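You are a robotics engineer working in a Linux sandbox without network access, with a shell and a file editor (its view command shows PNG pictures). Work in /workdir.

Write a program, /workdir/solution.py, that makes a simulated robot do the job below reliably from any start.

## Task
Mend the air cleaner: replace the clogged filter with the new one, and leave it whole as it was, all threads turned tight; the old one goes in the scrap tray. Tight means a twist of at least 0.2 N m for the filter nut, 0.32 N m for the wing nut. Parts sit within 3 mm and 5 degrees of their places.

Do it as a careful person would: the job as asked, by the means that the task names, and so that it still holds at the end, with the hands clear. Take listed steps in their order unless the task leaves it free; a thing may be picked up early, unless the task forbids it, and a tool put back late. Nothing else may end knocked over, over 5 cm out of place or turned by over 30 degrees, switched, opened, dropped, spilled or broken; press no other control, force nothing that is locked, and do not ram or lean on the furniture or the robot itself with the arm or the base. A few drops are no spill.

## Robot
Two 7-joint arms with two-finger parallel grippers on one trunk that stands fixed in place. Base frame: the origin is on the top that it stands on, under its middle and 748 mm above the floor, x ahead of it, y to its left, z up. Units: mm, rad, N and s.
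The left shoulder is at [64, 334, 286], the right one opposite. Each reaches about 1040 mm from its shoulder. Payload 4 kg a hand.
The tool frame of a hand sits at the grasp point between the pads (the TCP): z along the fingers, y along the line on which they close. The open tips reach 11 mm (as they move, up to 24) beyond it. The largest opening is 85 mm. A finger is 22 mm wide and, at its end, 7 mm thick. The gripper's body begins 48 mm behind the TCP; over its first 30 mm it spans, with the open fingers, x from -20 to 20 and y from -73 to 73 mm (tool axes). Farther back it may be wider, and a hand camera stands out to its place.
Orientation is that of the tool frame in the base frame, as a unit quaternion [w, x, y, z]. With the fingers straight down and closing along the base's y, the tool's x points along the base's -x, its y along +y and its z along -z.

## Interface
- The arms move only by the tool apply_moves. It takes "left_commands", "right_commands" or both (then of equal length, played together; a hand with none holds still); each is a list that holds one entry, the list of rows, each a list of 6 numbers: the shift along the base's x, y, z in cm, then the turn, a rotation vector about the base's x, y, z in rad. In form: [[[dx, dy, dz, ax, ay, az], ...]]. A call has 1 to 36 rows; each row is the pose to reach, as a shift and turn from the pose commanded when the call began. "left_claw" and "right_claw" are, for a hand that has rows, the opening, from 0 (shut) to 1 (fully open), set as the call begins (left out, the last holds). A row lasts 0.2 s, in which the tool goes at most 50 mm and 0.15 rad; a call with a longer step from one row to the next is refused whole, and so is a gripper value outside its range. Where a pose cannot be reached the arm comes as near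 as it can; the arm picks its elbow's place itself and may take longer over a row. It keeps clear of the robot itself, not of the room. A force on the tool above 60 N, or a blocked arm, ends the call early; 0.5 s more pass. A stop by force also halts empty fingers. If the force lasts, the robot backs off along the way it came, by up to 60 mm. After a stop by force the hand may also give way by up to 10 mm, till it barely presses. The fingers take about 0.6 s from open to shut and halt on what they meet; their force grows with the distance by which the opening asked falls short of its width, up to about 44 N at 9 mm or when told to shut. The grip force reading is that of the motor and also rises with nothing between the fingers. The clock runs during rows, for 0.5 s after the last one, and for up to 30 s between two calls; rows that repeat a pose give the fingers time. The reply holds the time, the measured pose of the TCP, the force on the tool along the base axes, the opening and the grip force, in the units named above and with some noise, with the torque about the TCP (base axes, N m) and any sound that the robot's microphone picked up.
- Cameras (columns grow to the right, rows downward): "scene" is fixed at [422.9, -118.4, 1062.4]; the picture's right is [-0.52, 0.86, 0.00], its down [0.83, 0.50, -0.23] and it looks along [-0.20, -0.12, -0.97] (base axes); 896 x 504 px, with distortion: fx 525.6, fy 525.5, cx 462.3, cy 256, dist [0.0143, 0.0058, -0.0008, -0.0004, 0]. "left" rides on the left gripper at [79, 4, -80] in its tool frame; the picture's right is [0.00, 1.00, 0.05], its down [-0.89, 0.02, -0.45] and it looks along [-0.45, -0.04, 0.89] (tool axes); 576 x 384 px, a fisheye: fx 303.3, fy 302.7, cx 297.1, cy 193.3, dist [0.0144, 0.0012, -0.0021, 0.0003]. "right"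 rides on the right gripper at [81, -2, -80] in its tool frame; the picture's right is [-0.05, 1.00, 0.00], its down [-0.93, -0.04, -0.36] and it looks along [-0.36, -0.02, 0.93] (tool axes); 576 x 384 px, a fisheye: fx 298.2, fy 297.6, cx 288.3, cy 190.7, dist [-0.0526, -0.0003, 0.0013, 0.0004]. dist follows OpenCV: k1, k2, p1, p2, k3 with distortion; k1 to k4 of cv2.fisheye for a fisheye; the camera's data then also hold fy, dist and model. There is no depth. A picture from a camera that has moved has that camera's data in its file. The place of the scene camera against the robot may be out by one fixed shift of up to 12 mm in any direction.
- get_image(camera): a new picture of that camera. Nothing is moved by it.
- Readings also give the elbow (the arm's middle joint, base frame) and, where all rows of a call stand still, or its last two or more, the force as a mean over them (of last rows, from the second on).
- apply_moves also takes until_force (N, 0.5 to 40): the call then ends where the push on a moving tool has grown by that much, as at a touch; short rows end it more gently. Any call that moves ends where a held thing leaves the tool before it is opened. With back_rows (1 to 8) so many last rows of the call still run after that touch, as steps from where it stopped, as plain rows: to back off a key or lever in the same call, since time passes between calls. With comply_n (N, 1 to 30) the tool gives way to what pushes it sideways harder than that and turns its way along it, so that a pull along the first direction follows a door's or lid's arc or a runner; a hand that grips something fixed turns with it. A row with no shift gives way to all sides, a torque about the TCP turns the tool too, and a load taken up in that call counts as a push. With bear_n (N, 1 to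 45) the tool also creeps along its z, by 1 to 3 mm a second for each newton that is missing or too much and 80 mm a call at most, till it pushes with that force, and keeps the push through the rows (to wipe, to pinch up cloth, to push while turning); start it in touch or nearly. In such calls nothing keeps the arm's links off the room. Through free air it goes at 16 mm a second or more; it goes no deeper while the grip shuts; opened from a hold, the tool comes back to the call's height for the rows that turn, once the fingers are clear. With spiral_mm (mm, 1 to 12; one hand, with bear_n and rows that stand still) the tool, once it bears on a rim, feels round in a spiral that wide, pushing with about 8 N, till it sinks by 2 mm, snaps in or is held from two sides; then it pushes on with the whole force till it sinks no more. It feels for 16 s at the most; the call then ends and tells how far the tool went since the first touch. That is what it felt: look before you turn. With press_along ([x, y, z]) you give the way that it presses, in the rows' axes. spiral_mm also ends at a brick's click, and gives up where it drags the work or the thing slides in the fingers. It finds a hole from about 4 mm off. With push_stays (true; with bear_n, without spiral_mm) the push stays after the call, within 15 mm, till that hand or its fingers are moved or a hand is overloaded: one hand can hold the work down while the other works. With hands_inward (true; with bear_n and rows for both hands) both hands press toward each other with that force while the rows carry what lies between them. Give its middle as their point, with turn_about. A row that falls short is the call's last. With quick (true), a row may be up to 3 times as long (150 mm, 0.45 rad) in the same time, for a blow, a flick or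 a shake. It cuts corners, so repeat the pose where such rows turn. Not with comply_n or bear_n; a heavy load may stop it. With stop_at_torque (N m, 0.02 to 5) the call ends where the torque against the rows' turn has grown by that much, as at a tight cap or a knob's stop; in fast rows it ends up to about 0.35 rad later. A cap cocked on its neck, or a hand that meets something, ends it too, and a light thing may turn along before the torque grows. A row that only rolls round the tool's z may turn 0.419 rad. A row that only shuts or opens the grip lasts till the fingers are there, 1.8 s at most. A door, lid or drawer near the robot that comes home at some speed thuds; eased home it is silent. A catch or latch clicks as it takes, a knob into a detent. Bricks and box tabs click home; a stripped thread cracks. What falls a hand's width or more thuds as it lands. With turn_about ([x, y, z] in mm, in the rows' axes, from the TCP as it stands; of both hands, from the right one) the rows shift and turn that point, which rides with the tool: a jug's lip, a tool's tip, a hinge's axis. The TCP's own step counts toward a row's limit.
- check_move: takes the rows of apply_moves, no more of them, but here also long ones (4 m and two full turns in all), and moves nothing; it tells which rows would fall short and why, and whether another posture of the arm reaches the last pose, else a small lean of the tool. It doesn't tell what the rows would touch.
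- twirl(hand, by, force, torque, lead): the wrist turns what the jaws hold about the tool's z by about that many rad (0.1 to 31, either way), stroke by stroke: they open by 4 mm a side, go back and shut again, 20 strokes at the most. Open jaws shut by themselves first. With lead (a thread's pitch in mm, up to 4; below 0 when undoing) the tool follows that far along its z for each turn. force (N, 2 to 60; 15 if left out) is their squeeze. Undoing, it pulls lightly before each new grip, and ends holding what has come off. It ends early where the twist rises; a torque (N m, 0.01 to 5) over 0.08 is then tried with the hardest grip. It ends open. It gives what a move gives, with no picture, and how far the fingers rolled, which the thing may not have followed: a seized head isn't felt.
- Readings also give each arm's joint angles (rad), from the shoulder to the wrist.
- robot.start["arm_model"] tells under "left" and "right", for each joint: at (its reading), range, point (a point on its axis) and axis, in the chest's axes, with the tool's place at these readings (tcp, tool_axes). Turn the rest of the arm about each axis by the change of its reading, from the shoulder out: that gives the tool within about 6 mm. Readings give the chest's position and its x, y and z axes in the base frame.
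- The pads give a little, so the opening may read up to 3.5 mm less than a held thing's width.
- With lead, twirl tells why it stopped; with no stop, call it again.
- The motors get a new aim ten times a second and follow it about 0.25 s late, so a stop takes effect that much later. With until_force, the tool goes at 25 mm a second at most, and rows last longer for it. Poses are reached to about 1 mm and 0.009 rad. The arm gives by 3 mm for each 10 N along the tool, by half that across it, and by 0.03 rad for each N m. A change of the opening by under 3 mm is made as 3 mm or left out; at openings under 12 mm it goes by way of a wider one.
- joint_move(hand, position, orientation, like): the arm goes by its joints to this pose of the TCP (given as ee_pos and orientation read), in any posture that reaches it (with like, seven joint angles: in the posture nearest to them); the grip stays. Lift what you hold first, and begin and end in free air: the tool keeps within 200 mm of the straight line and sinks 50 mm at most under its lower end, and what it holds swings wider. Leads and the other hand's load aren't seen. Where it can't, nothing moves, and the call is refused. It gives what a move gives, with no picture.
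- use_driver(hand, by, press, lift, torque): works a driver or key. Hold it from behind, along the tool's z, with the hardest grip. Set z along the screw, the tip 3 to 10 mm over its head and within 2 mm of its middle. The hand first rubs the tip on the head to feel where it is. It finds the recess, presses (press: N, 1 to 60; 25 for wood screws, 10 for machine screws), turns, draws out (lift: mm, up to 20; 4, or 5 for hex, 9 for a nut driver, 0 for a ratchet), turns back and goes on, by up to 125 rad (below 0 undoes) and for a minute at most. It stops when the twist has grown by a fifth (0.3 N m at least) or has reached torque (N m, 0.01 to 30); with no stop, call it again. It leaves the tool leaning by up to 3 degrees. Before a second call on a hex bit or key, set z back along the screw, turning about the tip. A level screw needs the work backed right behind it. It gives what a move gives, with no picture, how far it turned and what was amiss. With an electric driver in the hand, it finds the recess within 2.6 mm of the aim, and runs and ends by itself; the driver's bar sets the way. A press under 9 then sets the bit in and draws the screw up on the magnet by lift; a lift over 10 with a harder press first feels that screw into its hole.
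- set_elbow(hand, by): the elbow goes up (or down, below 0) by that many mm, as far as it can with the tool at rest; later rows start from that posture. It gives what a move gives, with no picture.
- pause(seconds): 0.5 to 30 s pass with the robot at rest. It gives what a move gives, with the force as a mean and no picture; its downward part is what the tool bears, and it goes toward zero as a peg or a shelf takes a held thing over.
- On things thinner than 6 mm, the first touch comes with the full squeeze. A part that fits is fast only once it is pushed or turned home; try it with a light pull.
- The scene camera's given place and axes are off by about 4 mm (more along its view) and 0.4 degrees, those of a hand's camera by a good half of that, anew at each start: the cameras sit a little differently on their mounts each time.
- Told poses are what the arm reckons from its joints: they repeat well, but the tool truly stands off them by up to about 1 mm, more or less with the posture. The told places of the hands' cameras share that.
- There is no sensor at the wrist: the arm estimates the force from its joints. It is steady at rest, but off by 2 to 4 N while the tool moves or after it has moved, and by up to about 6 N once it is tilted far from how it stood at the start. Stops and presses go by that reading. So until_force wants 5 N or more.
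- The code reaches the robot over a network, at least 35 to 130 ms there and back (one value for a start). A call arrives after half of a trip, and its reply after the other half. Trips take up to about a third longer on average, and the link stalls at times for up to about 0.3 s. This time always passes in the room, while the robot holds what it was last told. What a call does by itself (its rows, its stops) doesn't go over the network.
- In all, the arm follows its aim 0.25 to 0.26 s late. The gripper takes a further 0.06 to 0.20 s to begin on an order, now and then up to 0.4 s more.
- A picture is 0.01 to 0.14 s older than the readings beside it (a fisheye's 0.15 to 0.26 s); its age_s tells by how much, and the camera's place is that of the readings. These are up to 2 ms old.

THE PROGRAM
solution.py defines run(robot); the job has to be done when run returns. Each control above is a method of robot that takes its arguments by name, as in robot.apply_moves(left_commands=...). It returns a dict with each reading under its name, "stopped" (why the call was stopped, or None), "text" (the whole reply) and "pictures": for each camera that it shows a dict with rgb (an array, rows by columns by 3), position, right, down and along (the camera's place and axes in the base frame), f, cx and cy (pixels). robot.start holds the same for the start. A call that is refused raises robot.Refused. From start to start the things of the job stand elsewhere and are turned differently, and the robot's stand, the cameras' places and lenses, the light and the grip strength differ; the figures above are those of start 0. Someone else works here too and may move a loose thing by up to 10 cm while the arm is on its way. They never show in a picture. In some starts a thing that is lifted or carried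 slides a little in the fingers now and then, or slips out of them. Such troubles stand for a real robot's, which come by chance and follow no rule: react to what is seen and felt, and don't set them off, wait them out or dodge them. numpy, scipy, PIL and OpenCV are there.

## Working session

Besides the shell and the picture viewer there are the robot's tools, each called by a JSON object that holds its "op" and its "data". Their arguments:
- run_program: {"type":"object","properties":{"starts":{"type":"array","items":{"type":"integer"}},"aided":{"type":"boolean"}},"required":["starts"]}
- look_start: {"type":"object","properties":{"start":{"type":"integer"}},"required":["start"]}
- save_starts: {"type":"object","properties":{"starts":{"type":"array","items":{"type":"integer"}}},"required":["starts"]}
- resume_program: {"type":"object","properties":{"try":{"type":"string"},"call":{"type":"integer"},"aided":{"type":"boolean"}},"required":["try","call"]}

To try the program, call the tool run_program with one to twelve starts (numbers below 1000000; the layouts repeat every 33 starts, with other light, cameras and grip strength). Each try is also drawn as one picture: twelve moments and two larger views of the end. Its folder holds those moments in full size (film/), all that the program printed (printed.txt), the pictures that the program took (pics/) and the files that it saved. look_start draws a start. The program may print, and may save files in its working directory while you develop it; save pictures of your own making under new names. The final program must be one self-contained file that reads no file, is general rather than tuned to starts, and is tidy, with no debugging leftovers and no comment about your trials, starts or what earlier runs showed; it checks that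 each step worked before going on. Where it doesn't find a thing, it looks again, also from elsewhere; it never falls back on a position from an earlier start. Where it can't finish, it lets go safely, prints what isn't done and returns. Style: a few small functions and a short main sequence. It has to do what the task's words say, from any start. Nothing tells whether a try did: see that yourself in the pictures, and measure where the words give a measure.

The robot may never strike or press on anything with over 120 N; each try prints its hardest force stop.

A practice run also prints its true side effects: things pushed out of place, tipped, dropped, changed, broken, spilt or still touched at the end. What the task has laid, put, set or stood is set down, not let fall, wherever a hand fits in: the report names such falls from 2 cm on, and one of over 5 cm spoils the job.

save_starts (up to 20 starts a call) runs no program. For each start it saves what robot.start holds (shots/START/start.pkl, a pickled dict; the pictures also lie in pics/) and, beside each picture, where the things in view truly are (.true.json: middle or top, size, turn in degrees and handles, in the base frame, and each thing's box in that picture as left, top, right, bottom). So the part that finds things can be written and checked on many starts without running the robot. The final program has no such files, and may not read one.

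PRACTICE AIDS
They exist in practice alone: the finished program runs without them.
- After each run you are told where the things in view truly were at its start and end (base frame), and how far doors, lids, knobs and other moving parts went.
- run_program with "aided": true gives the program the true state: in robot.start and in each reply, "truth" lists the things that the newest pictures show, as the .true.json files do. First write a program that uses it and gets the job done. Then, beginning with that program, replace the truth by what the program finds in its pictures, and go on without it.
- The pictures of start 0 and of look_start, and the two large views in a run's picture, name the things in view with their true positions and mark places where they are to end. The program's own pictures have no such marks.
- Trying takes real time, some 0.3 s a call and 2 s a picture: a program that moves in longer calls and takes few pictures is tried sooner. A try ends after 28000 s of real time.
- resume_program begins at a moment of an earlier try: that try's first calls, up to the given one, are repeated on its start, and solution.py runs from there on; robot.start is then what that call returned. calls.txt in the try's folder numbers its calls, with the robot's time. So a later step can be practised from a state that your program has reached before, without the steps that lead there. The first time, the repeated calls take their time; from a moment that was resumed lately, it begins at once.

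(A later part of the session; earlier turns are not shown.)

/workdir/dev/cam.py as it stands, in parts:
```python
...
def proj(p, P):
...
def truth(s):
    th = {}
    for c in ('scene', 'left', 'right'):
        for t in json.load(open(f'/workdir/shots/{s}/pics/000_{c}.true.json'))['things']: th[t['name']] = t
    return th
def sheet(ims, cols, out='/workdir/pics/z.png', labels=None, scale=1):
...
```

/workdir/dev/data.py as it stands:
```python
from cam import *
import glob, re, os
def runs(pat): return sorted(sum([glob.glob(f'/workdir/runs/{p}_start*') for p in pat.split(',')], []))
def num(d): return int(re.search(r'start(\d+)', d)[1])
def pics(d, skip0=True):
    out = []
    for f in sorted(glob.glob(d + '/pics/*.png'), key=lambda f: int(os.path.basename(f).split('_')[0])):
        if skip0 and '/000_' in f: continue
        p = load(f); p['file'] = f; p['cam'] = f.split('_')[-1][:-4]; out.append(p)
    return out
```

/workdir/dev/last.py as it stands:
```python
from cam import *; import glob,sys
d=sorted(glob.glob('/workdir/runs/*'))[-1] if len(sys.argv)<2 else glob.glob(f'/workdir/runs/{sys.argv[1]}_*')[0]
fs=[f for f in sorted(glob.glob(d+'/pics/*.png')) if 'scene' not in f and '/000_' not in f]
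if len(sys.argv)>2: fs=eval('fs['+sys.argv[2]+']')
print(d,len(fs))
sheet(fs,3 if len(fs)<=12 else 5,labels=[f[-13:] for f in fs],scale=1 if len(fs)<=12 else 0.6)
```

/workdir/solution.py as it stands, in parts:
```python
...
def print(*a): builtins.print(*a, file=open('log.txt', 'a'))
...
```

View /workdir/pics/z.png

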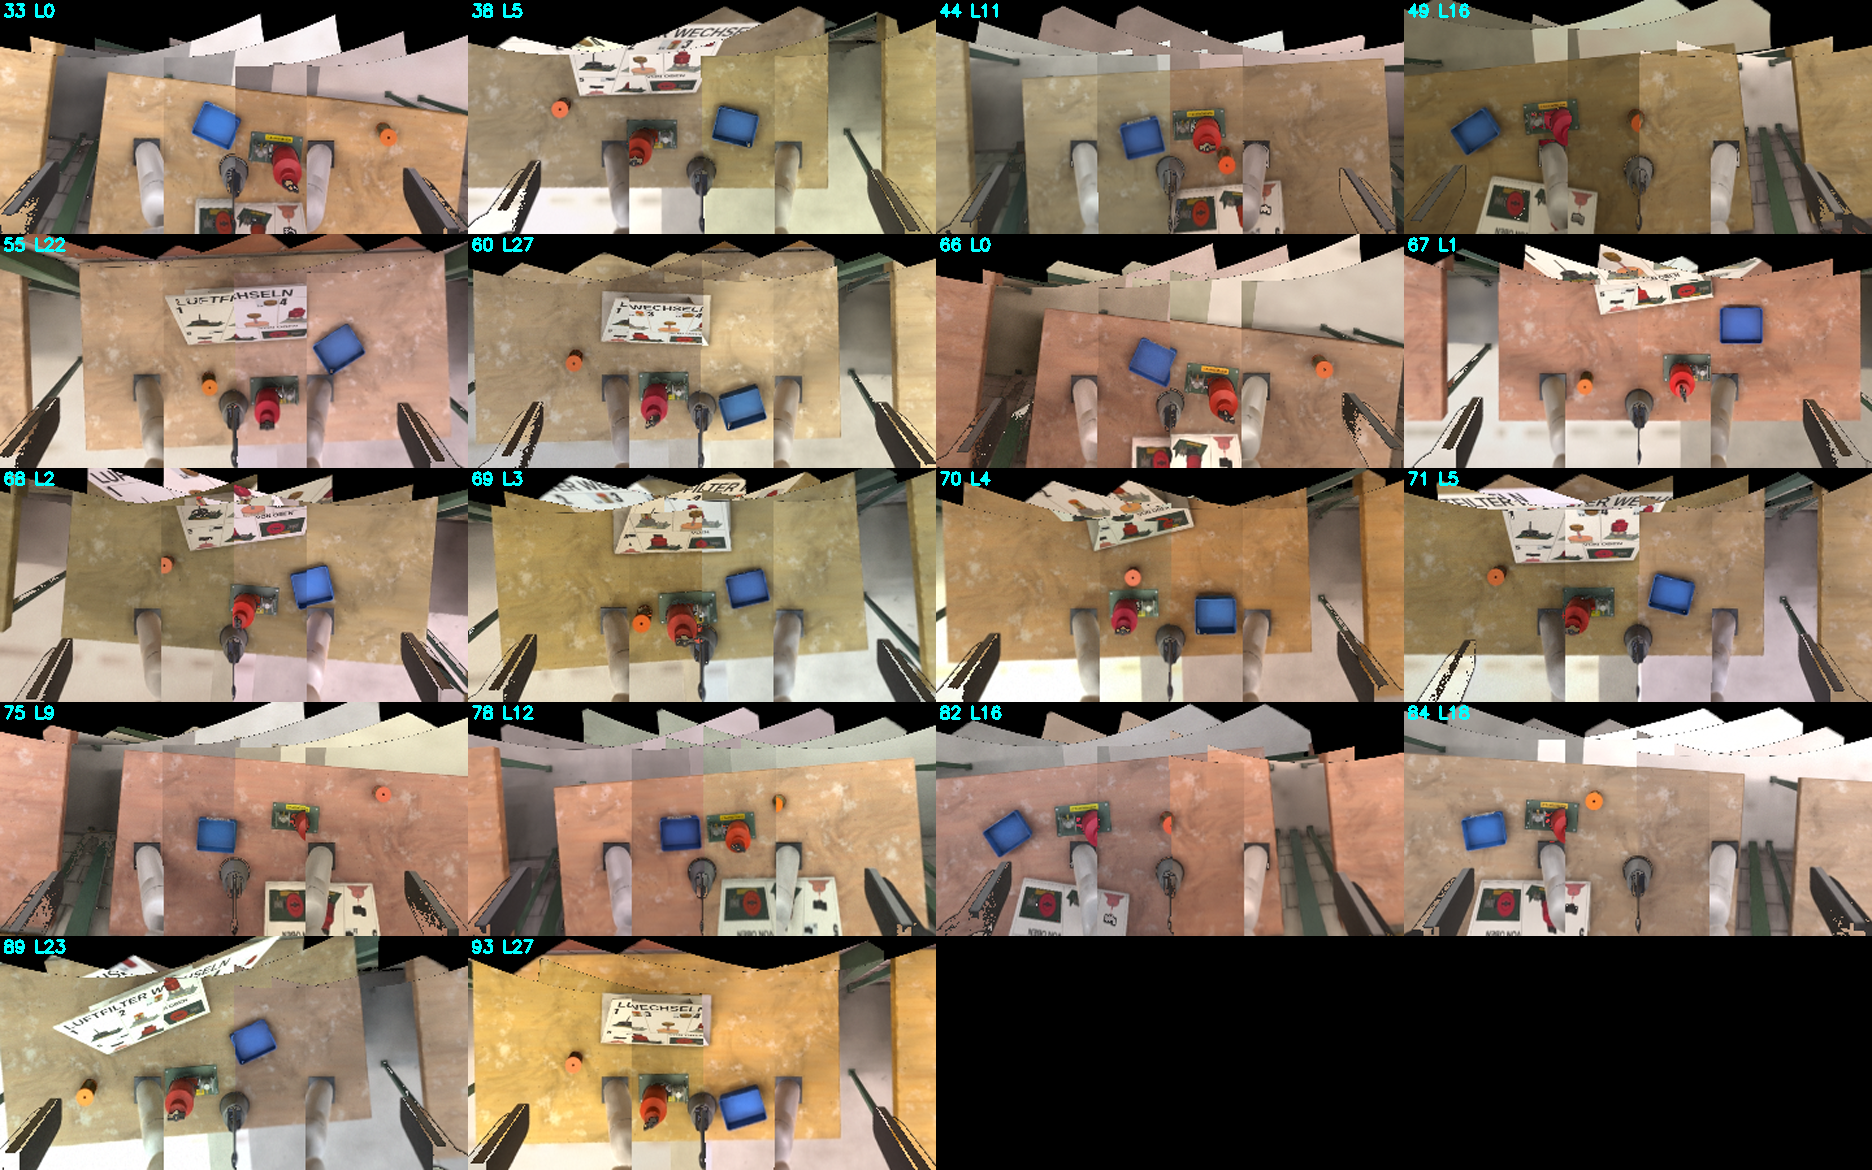

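```bash
cd /workdir/dev; cat > t4.py <<'E'
from data import *
def feat(rgb):
    l=np.log(rgb.astype(np.float32)+8); return np.stack([l[...,0]-l[...,1],l[...,1]-l[...,2],l[...,0]],-1)
def samp(p,P):
    uv=proj(p,P).reshape(-1,2).round().astype(int); ok=(uv>=0).all(1)&(uv<[576,384]).all(1)
    return p['rgb'][uv[ok,1],uv[ok,0]]
t=np.linspace(0,6.28,24); C=np.c_[np.cos(t),np.sin(t),0*t]
for d in runs('011,012'):
    T=truth(num(d)%33); P=[p for p in pics(d) if p['cam']!='scene'][:4]
    nf=T['new filter']; c=T['filter cover']
    p=min(P,key=lambda p:abs(p['position'][1]-nf['centre'][1]))
    X,Y=np.mgrid[0:300:10,-300:300:10]
    B=np.median(feat(samp(p,np.dstack([X,Y+np.clip(p['position'][1],-200,200),0*X]))),0)
    F=np.median(feat(samp(p,C*17+[*nf['centre'][:2],nf['foot_top_z'][1]])),0)
    p2=min(P,key=lambda p:abs(p['position'][1]-c['centre'][1]))
    R=np.median(feat(samp(p2,C*32+[*c['centre'][:2],c['foot_top_z'][1]-28])),0)
    print(num(d),'bench',B,'filter',F,'diff',F-B,'cover',R)
E
python t4.py; python last.py 009 '[::2]'
```

```text
33 bench [0.24 0.26 5.25] filter [0.63 0.63 5.47] diff [0.39 0.37 0.23] cover [ 0.95 -0.08  5.21]
38 bench [0.12 0.2  4.94] filter [0.65 0.39 5.51] diff [0.53 0.2  0.57] cover [1.   0.27 5.07]
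44 bench [0.21 0.25 4.96] filter [0.93 0.61 5.43] diff [0.72 0.36 0.47] cover [1.12 0.09 5.17]
49 bench [0.19 0.44 4.67] filter [0.76 0.77 5.14] diff [0.57 0.33 0.46] cover [ 1.2  -0.24  4.96]
55 bench [0.19 0.22 5.21] filter [0.56 0.75 5.44] diff [0.36 0.53 0.23] cover [ 1.16 -0.22  5.19]
60 bench [0.14 0.2  5.02] filter [0.65 0.51 5.35] diff [0.51 0.31 0.33] cover [ 1.08 -0.21  5.21]
66 bench [0.23 0.2  5.11] filter [0.69 0.54 5.48] diff [0.46 0.34 0.37] cover [1.02 0.22 5.23]
67 bench [0.3  0.17 5.24] filter [0.58 0.6  5.53] diff [0.28 0.43 0.29] cover [1.36 0.02 5.47]
68 bench [0.13 0.32 4.94] filter [0.55 0.38 5.39] diff [0.42 0.06 0.45] cover [1.17 0.1  5.35]
69 bench [0.16 0.45 5.  ] filter [0.74 0.91 5.46] diff [0.58 0.45 0.46] cover [0.85 0.22 5.01]
70 bench [0.22 0.35 4.97] filter [0.59 0.31 5.51] diff [ 0.37 -0.05  0.54] cover [ 1.11 -0.21  5.16]
71 bench [0.16 0.35 4.81] filter [0.63 0.6  5.28] diff [0.47 0.25 0.47] cover [1.11 0.1  4.98]
75 bench [0.3  0.18 5.16] filter [0.65 0.3  5.51] diff [0.35 0.12 0.35] cover [0.87 0.14 5.19]
78 bench [0.2  0.26 5.29] filter [0.61 1.15 5.57] diff [0.41 0.89 0.28] cover [0.96 0.43 5.3 ]
82 bench [0.24 0.08 5.01] filter [0.82 0.3  5.46] diff [0.58 0.22 0.46] cover [ 1.   -0.31  5.22]
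84 bench [0.16 0.16 5.18] filter [0.57 0.85 5.57] diff [0.4  0.69 0.4 ] cover [ 1.02 -0.04  5.27]
89 bench [0.07 0.23 5.1 ] filter [0.29 0.72 5.57] diff [0.22 0.49 0.47] cover [0.83 0.12 5.23]
93 bench [0.2  0.54 5.36] filter [0.48 0.52 5.57] diff [ 0.28 -0.02  0.21] cover [0.93 0.56 5.33]Traceback (most recent call last):
  File "/workdir/dev/last.py", line 4, in <module>
    if len(sys.argv)>2: fs=eval('fs['+sys.argv[2]+']')
                           ~~~~^^^^^^^^^^^^^^^^^^^^^^^
  File "<string>", line 1
    fs[[::2]]
        ^
SyntaxError: invalid syntax
```

View /workdir/pics/z.png

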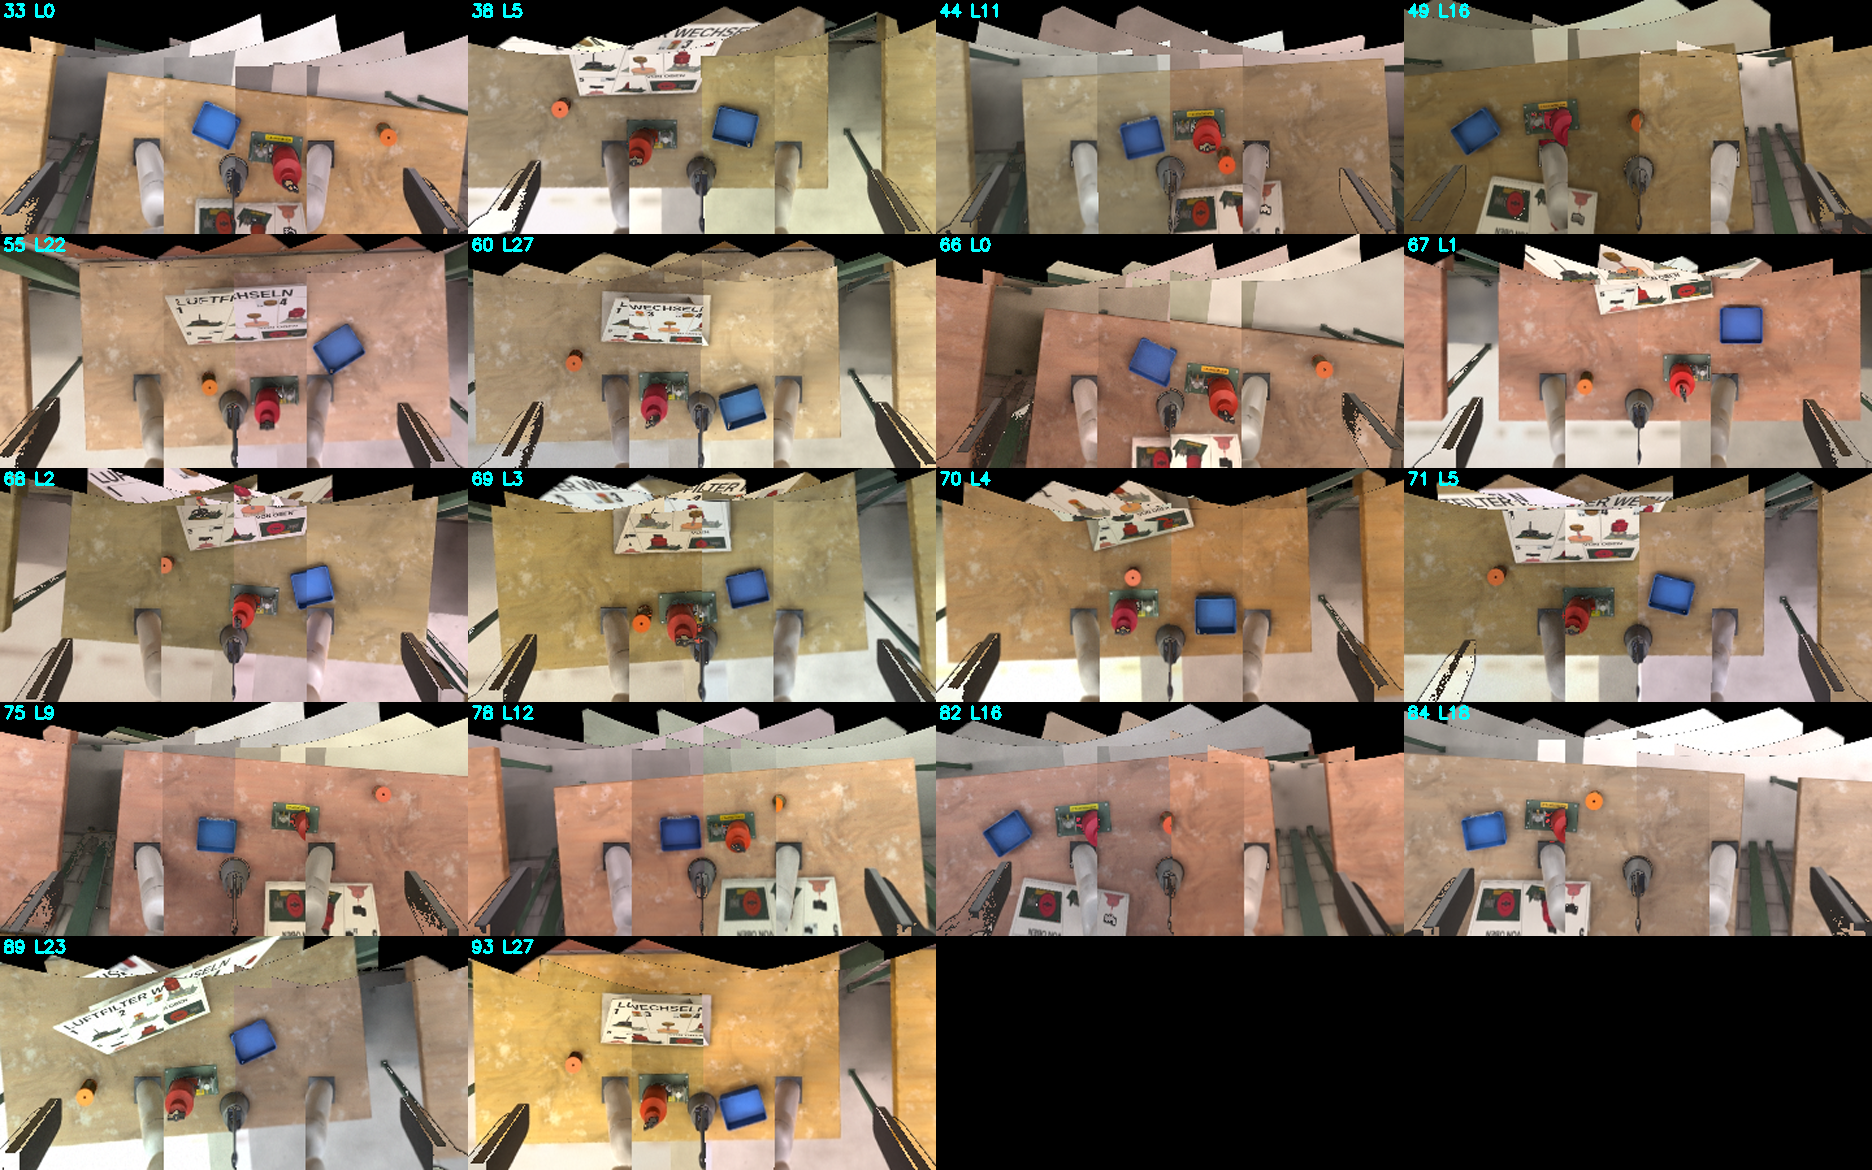

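```bash
cd /workdir/dev; cat > t5.py <<'E'
from data import *
from scipy import ndimage
CELL=5
GRID=np.dstack(np.mgrid[-200:600:CELL,-850:850:CELL]).astype(float)
def tones(p):
    l=np.log(cv2.GaussianBlur(p['rgb'].astype(np.float32),(0,0),0.8)+8); return np.dstack([l[...,0]-l[...,1],l[...,1]-l[...,2],l[...,0]])
def plan(p,img,z,grid=GRID):
    uv=proj(p,np.dstack([grid,np.full(grid.shape[:2],z)])).astype(np.float32)
    return cv2.remap(img,uv,None,cv2.INTER_LINEAR,borderValue=[np.nan]*3)
def bare(p):
    v=plan(p,tones(p),-5)
    mid=(abs(GRID-[130,0])<[150,450]).all(-1)
    b=np.nanmedian(v[mid&(v[...,:2].sum(-1)>0.15)],0)
    like=np.linalg.norm((v-b)/[0.1,0.16,0.6],axis=-1)<1
    like=ndimage.binary_opening(ndimage.median_filter(like,5),iterations=2)
    lab,n=ndimage.label(like)
    return like&np.isin(lab,lab[mid])
ims=[];lab=[]
for d in runs('011,012'):
    P=[p for p in pics(d) if p['cam']!='scene'][:4]
    n=sum(bare(p).astype(int) for p in P)
    room=ndimage.distance_transform_edt(n>0)*CELL
    im=np.dstack([n*60,n*60,n*60]).astype(np.uint8); im[room>60,0]=255
    ims.append(im[::-1,::-1].copy()); lab.append(f'{num(d)} L{num(d)%33}')
sheet(ims,4,labels=lab,scale=1)
E
python t5.py
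```

```text
(no output)
```

View /workdir/pics/z.png

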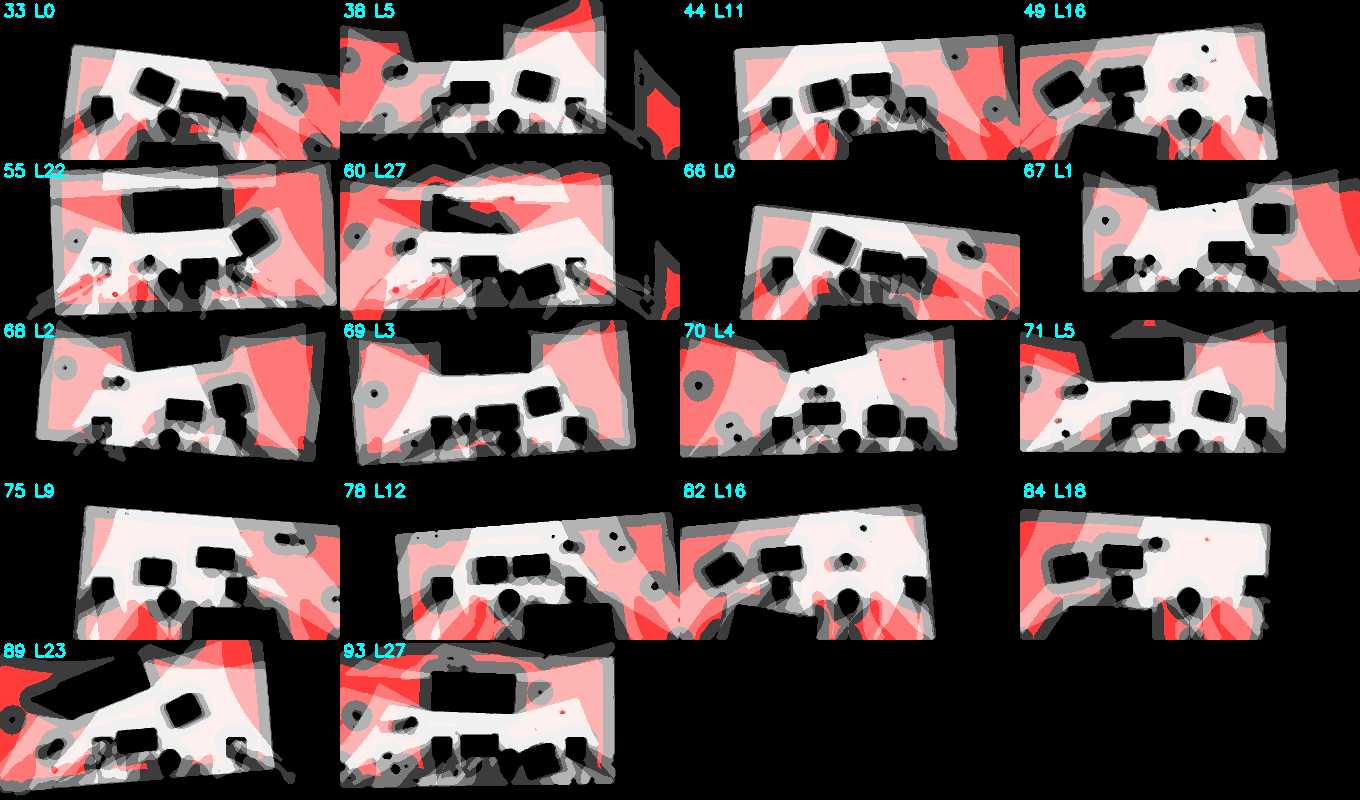

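```bash
cd /workdir; ls runs/010_start15; cut -c1-230 runs/010_start15/printed.txt | head -24; echo ...; cut -c1-200 runs/010_start15/printed.txt | tail -22; sed -n '/^def run/,$p' runs/010_start15/solution.py 2>/dev/null
```

```text
calls.txt
film
film.png
pics
printed.txt
solution.py
go t=373.4 p=260.4 -169.9 200.0 y=0.70 F=-0.4 -1.9 1.3 T=0.17 -0.06 0.01 w=42.6 gf=0.1 q=0.4 0.0 -0.3 2.2 0.0 0.9 0.0
go t=376.4 p=260.6 -168.7 23.2 y=0.70 F=-1.2 -0.2 1.4 T=-0.15 -0.15 -0.07 w=42.6 gf=0.0 q=0.6 0.6 -0.1 2.5 0.3 0.1 -0.3
grip t=377.6 p=260.6 -168.7 23.2 y=0.70 F=-1.3 0.0 1.4 T=-0.15 -0.15 -0.06 w=25.8 gf=59.1 
up t=379.2 p=260.0 -168.9 193.7 y=0.70 F=-2.6 -0.9 0.0 T=0.11 -0.47 -0.04 w=25.8 gf=58.6 
go t=381.0 p=151.6 -53.2 184.7 y=1.26 F=-0.9 1.5 -1.0 T=-0.24 -0.21 -0.03 w=25.8 gf=58.9 q=0.7 0.2 -0.6 2.1 0.1 0.9 -0.1
roll t=382.7 p=153.8 -52.5 185.1 y=2.85 F=-1.5 -0.8 -1.1 T=-0.01 -0.31 -0.01 w=25.8 gf=58.9 
go t=382.7 p=153.8 -52.5 185.1 y=2.85 F=-1.5 -0.8 -1.1 T=-0.01 -0.31 -0.01 w=25.8 gf=58.9 q=0.2 0.8 -1.7 2.1 0.8 1.2 0.6
go t=383.5 p=150.6 -53.4 179.6 y=2.85 F=-1.0 0.3 -0.3 T=-0.03 -0.20 0.14 w=25.8 gf=59.2 q=0.2 0.8 -1.7 2.1 0.8 1.2 0.6
up t=386.1 p=149.9 -53.1 138.1 y=2.85 F=-2.6 1.5 -0.2 T=-0.03 -0.46 -0.04 w=25.5 gf=59.3  stopped in row 10 (right hand): the force on the tool changed by as much as was asked; the commanded pose now lies on the row's line, as far
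    filter nut [152.0, -55.0, 120.0] [26.0, 26.0, 16.0] 115.0 0 [112.0, 128.0]
turn t=389.6 p=153.4 -54.3 135.8 y=-0.35 F=2.9 -0.2 -5.9 T=-0.15 -0.49 -0.01 w=25.5 gf=58.4 
back t=393.4 p=151.3 -53.4 138.6 y=2.85 F=-0.9 0.7 0.7 T=-0.18 -0.19 -0.10 w=35.7 gf=0.1 
    filter nut [152.0, -53.0, 117.0] [26.0, 26.0, 16.0] -68.0 0 [110.0, 125.0]
grip t=395.5 p=150.8 -53.2 137.5 y=2.85 F=-1.4 3.4 1.0 T=-0.05 -0.30 0.02 w=25.8 gf=58.1 
turn t=398.3 p=153.1 -53.8 137.2 y=-0.35 F=5.0 -0.7 -0.2 T=-0.12 -0.38 -0.04 w=25.8 gf=58.2 
back t=402.3 p=150.1 -53.9 137.3 y=2.85 F=-1.9 -0.7 0.0 T=0.10 -0.29 -0.03 w=36.1 gf=0.0 
grip t=403.5 p=150.1 -53.1 137.6 y=2.85 F=-1.4 3.7 -0.4 T=-0.03 -0.36 -0.05 w=25.8 gf=58.8 
turn t=406.3 p=153.2 -54.1 136.9 y=-0.35 F=6.2 -2.7 2.0 T=-0.04 0.08 -0.08 w=25.8 gf=58.6 
back t=410.1 p=150.7 -54.2 136.7 y=2.85 F=-3.3 0.0 -0.1 T=-0.03 -0.57 0.00 w=36.1 gf=0.1 
grip t=411.3 p=150.7 -53.2 136.2 y=2.85 F=-0.2 0.9 1.1 T=0.26 -0.28 0.02 w=26.2 gf=58.8 
turn t=414.1 p=153.0 -53.8 135.7 y=-0.34 F=3.6 -0.3 -1.0 T=-0.22 -0.49 -0.02 w=26.2 gf=58.8 
back t=418.1 p=151.0 -54.0 135.9 y=2.85 F=-2.0 0.6 -0.2 T=-0.10 -0.39 0.03 w=36.1 gf=0.1 
grip t=419.3 p=150.6 -53.3 135.8 y=2.85 F=-1.4 2.0 0.4 T=0.12 -0.44 0.10 w=26.2 gf=59.1 
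turn t=422.1 p=153.3 -53.9 135.2 y=-0.35 F=4.1 -1.4 0.4 T=-0.09 -0.47 0.09 w=26.2 gf=58.4 
...
grip t=482.8 p=150.4 -53.1 132.1 y=2.85 F=-0.1 1.8 1.3 T=0.13 -0.17 -0.02 w=25.8 gf=58.7 
turn t=484.5 p=151.9 -52.8 132.2 y=1.66 F=-2.0 -4.0 5.2 T=0.18 -0.16 -0.04 w=25.5 gf=58.8  stopped in row 5 (right hand): the torque grew by the amount asked; the commanded pose is now the measured on
stopped in row 5 (right hand): the torque grew by the amount asked; the commanded pose is now the measured one
    filter nut [152.0, -53.0, 110.0] [26.0, 26.0, 16.0] 17.0 0 [103.0, 118.0]
bit t=485.6 p=151.9 -52.7 132.1 y=1.59 F=-1.9 -2.0 1.6 T=-0.14 -0.81 0.22 w=25.5 gf=58.8 
    filter nut [152.0, -53.0, 110.0] [26.0, 26.0, 16.0] 13.0 0 [103.0, 118.0]
bit t=486.7 p=151.9 -52.5 132.1 y=1.52 F=-0.8 -4.1 0.3 T=0.13 -0.60 0.41 w=25.5 gf=58.1 
bit t=487.7 p=151.8 -52.2 132.3 y=1.44 F=-1.5 -3.1 1.6 T=-0.24 -0.37 0.72 w=25.5 gf=58.5 
bit t=488.7 p=152.0 -52.1 132.3 y=1.37 F=-4.1 -1.1 0.9 T=-0.07 -0.89 0.76 w=25.5 gf=58.8 
    filter nut [152.0, -53.0, 110.0] [26.0, 26.0, 16.0] 4.0 0 [103.0, 118.0]
bit t=489.9 p=152.1 -52.0 132.3 y=1.28 F=-1.3 0.9 -0.4 T=-0.37 -0.86 0.33 w=25.5 gf=59.3 
bit t=491.0 p=152.2 -51.9 132.2 y=1.21 F=1.8 0.9 0.6 T=-0.23 -0.79 0.53 w=25.5 gf=59.1 
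bit t=492.0 p=152.4 -52.0 131.9 y=1.13 F=2.3 -0.2 -0.8 T=-0.40 -0.76 0.74 w=25.8 gf=58.8 
    filter nut [152.0, -53.0, 110.0] [26.0, 26.0, 16.0] -6.0 0 [103.0, 118.0]
bit t=493.1 p=152.7 -51.7 131.8 y=1.05 F=3.3 1.2 0.4 T=-0.49 -0.60 0.52 w=25.8 gf=58.5 
bit t=494.2 p=153.3 -51.7 131.8 y=0.96 F=1.5 -1.1 0.2 T=0.05 -0.37 0.78 w=26.2 gf=58.6 
bit t=495.2 p=153.2 -52.1 131.7 y=0.88 F=2.9 0.6 0.5 T=-0.38 -0.56 0.29 w=26.2 gf=58.7 
    filter nut [152.0, -53.0, 110.0] [26.0, 26.0, 16.0] -7.0 0 [103.0, 118.0]
grip t=496.3 p=152.0 -51.9 132.2 y=0.86 F=-1.0 0.8 0.5 T=-0.09 -0.19 -0.06 w=39.9 gf=0.1 
up t=497.3 p=151.4 -52.2 212.0 y=0.86 F=-1.1 -1.1 0.1 T=0.08 -0.12 -0.10 w=39.9 gf=0.2 
    new filter [152.0, -53.0, 73.0] [55.0, 55.0, 59.0] 74.0 0 [44.0, 103.0]
    filter nut [152.0, -53.0, 110.0] [26.0, 26.0, 16.0] -7.0 0 [103.0, 118.0]
def run(robot):
    a = Arm(robot, 'right')
    N = ['filter nut']; O=['clogged filter']; F=['new filter']
    c = np.array([151.95, -53.4])
    a.go([260, -169.4, 200], 0.7, claw=0.5)
    a.go([260, -169.4, 23], step=25)
    a.grip(0); a.up(170)
    a.go([*c, 185], 1.25); a.roll(1.6); a.show('go')
    a.go([*c, 180])
    a.up(-60, step=5, until_force=7); a.pic(N)
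    Z=[0]*6
    for i in range(18):
        r=a.rows([[0,0,-0.05*k/8,0,0,-0.4*k] for k in range(1,9)], tag='turn', stop_at_torque=0.3)
        if r['stopped']: break
        a.rows([Z,Z]+[[0,0,0,0,0,0.4*k] for k in range(1,9)], claw=0.42, tag='back')
        if i%4==0: a.pic(N)
        a.grip(0)
    print(r['stopped'])
    a.pic(N)
    for i in range(10):
        a.rows([[0,0,0,0,0,-0.08]]*2, tag='bit')
        if i%3==0: a.pic(N)
    a.grip(40); a.up(80); a.pic(N+F)
```

```bash
cd /workdir/dev; python - <<'E'
from data import *
P=[p for p in pics(runs('007')[0])+pics(runs('009')[0]) if p['cam']!='scene']
print(len(P))
sheet([p['rgb'] for p in P],6,labels=[p['file'][14:17]+p['file'][-14:-10] for p in P],scale=0.5)
E
```

```text
26
```

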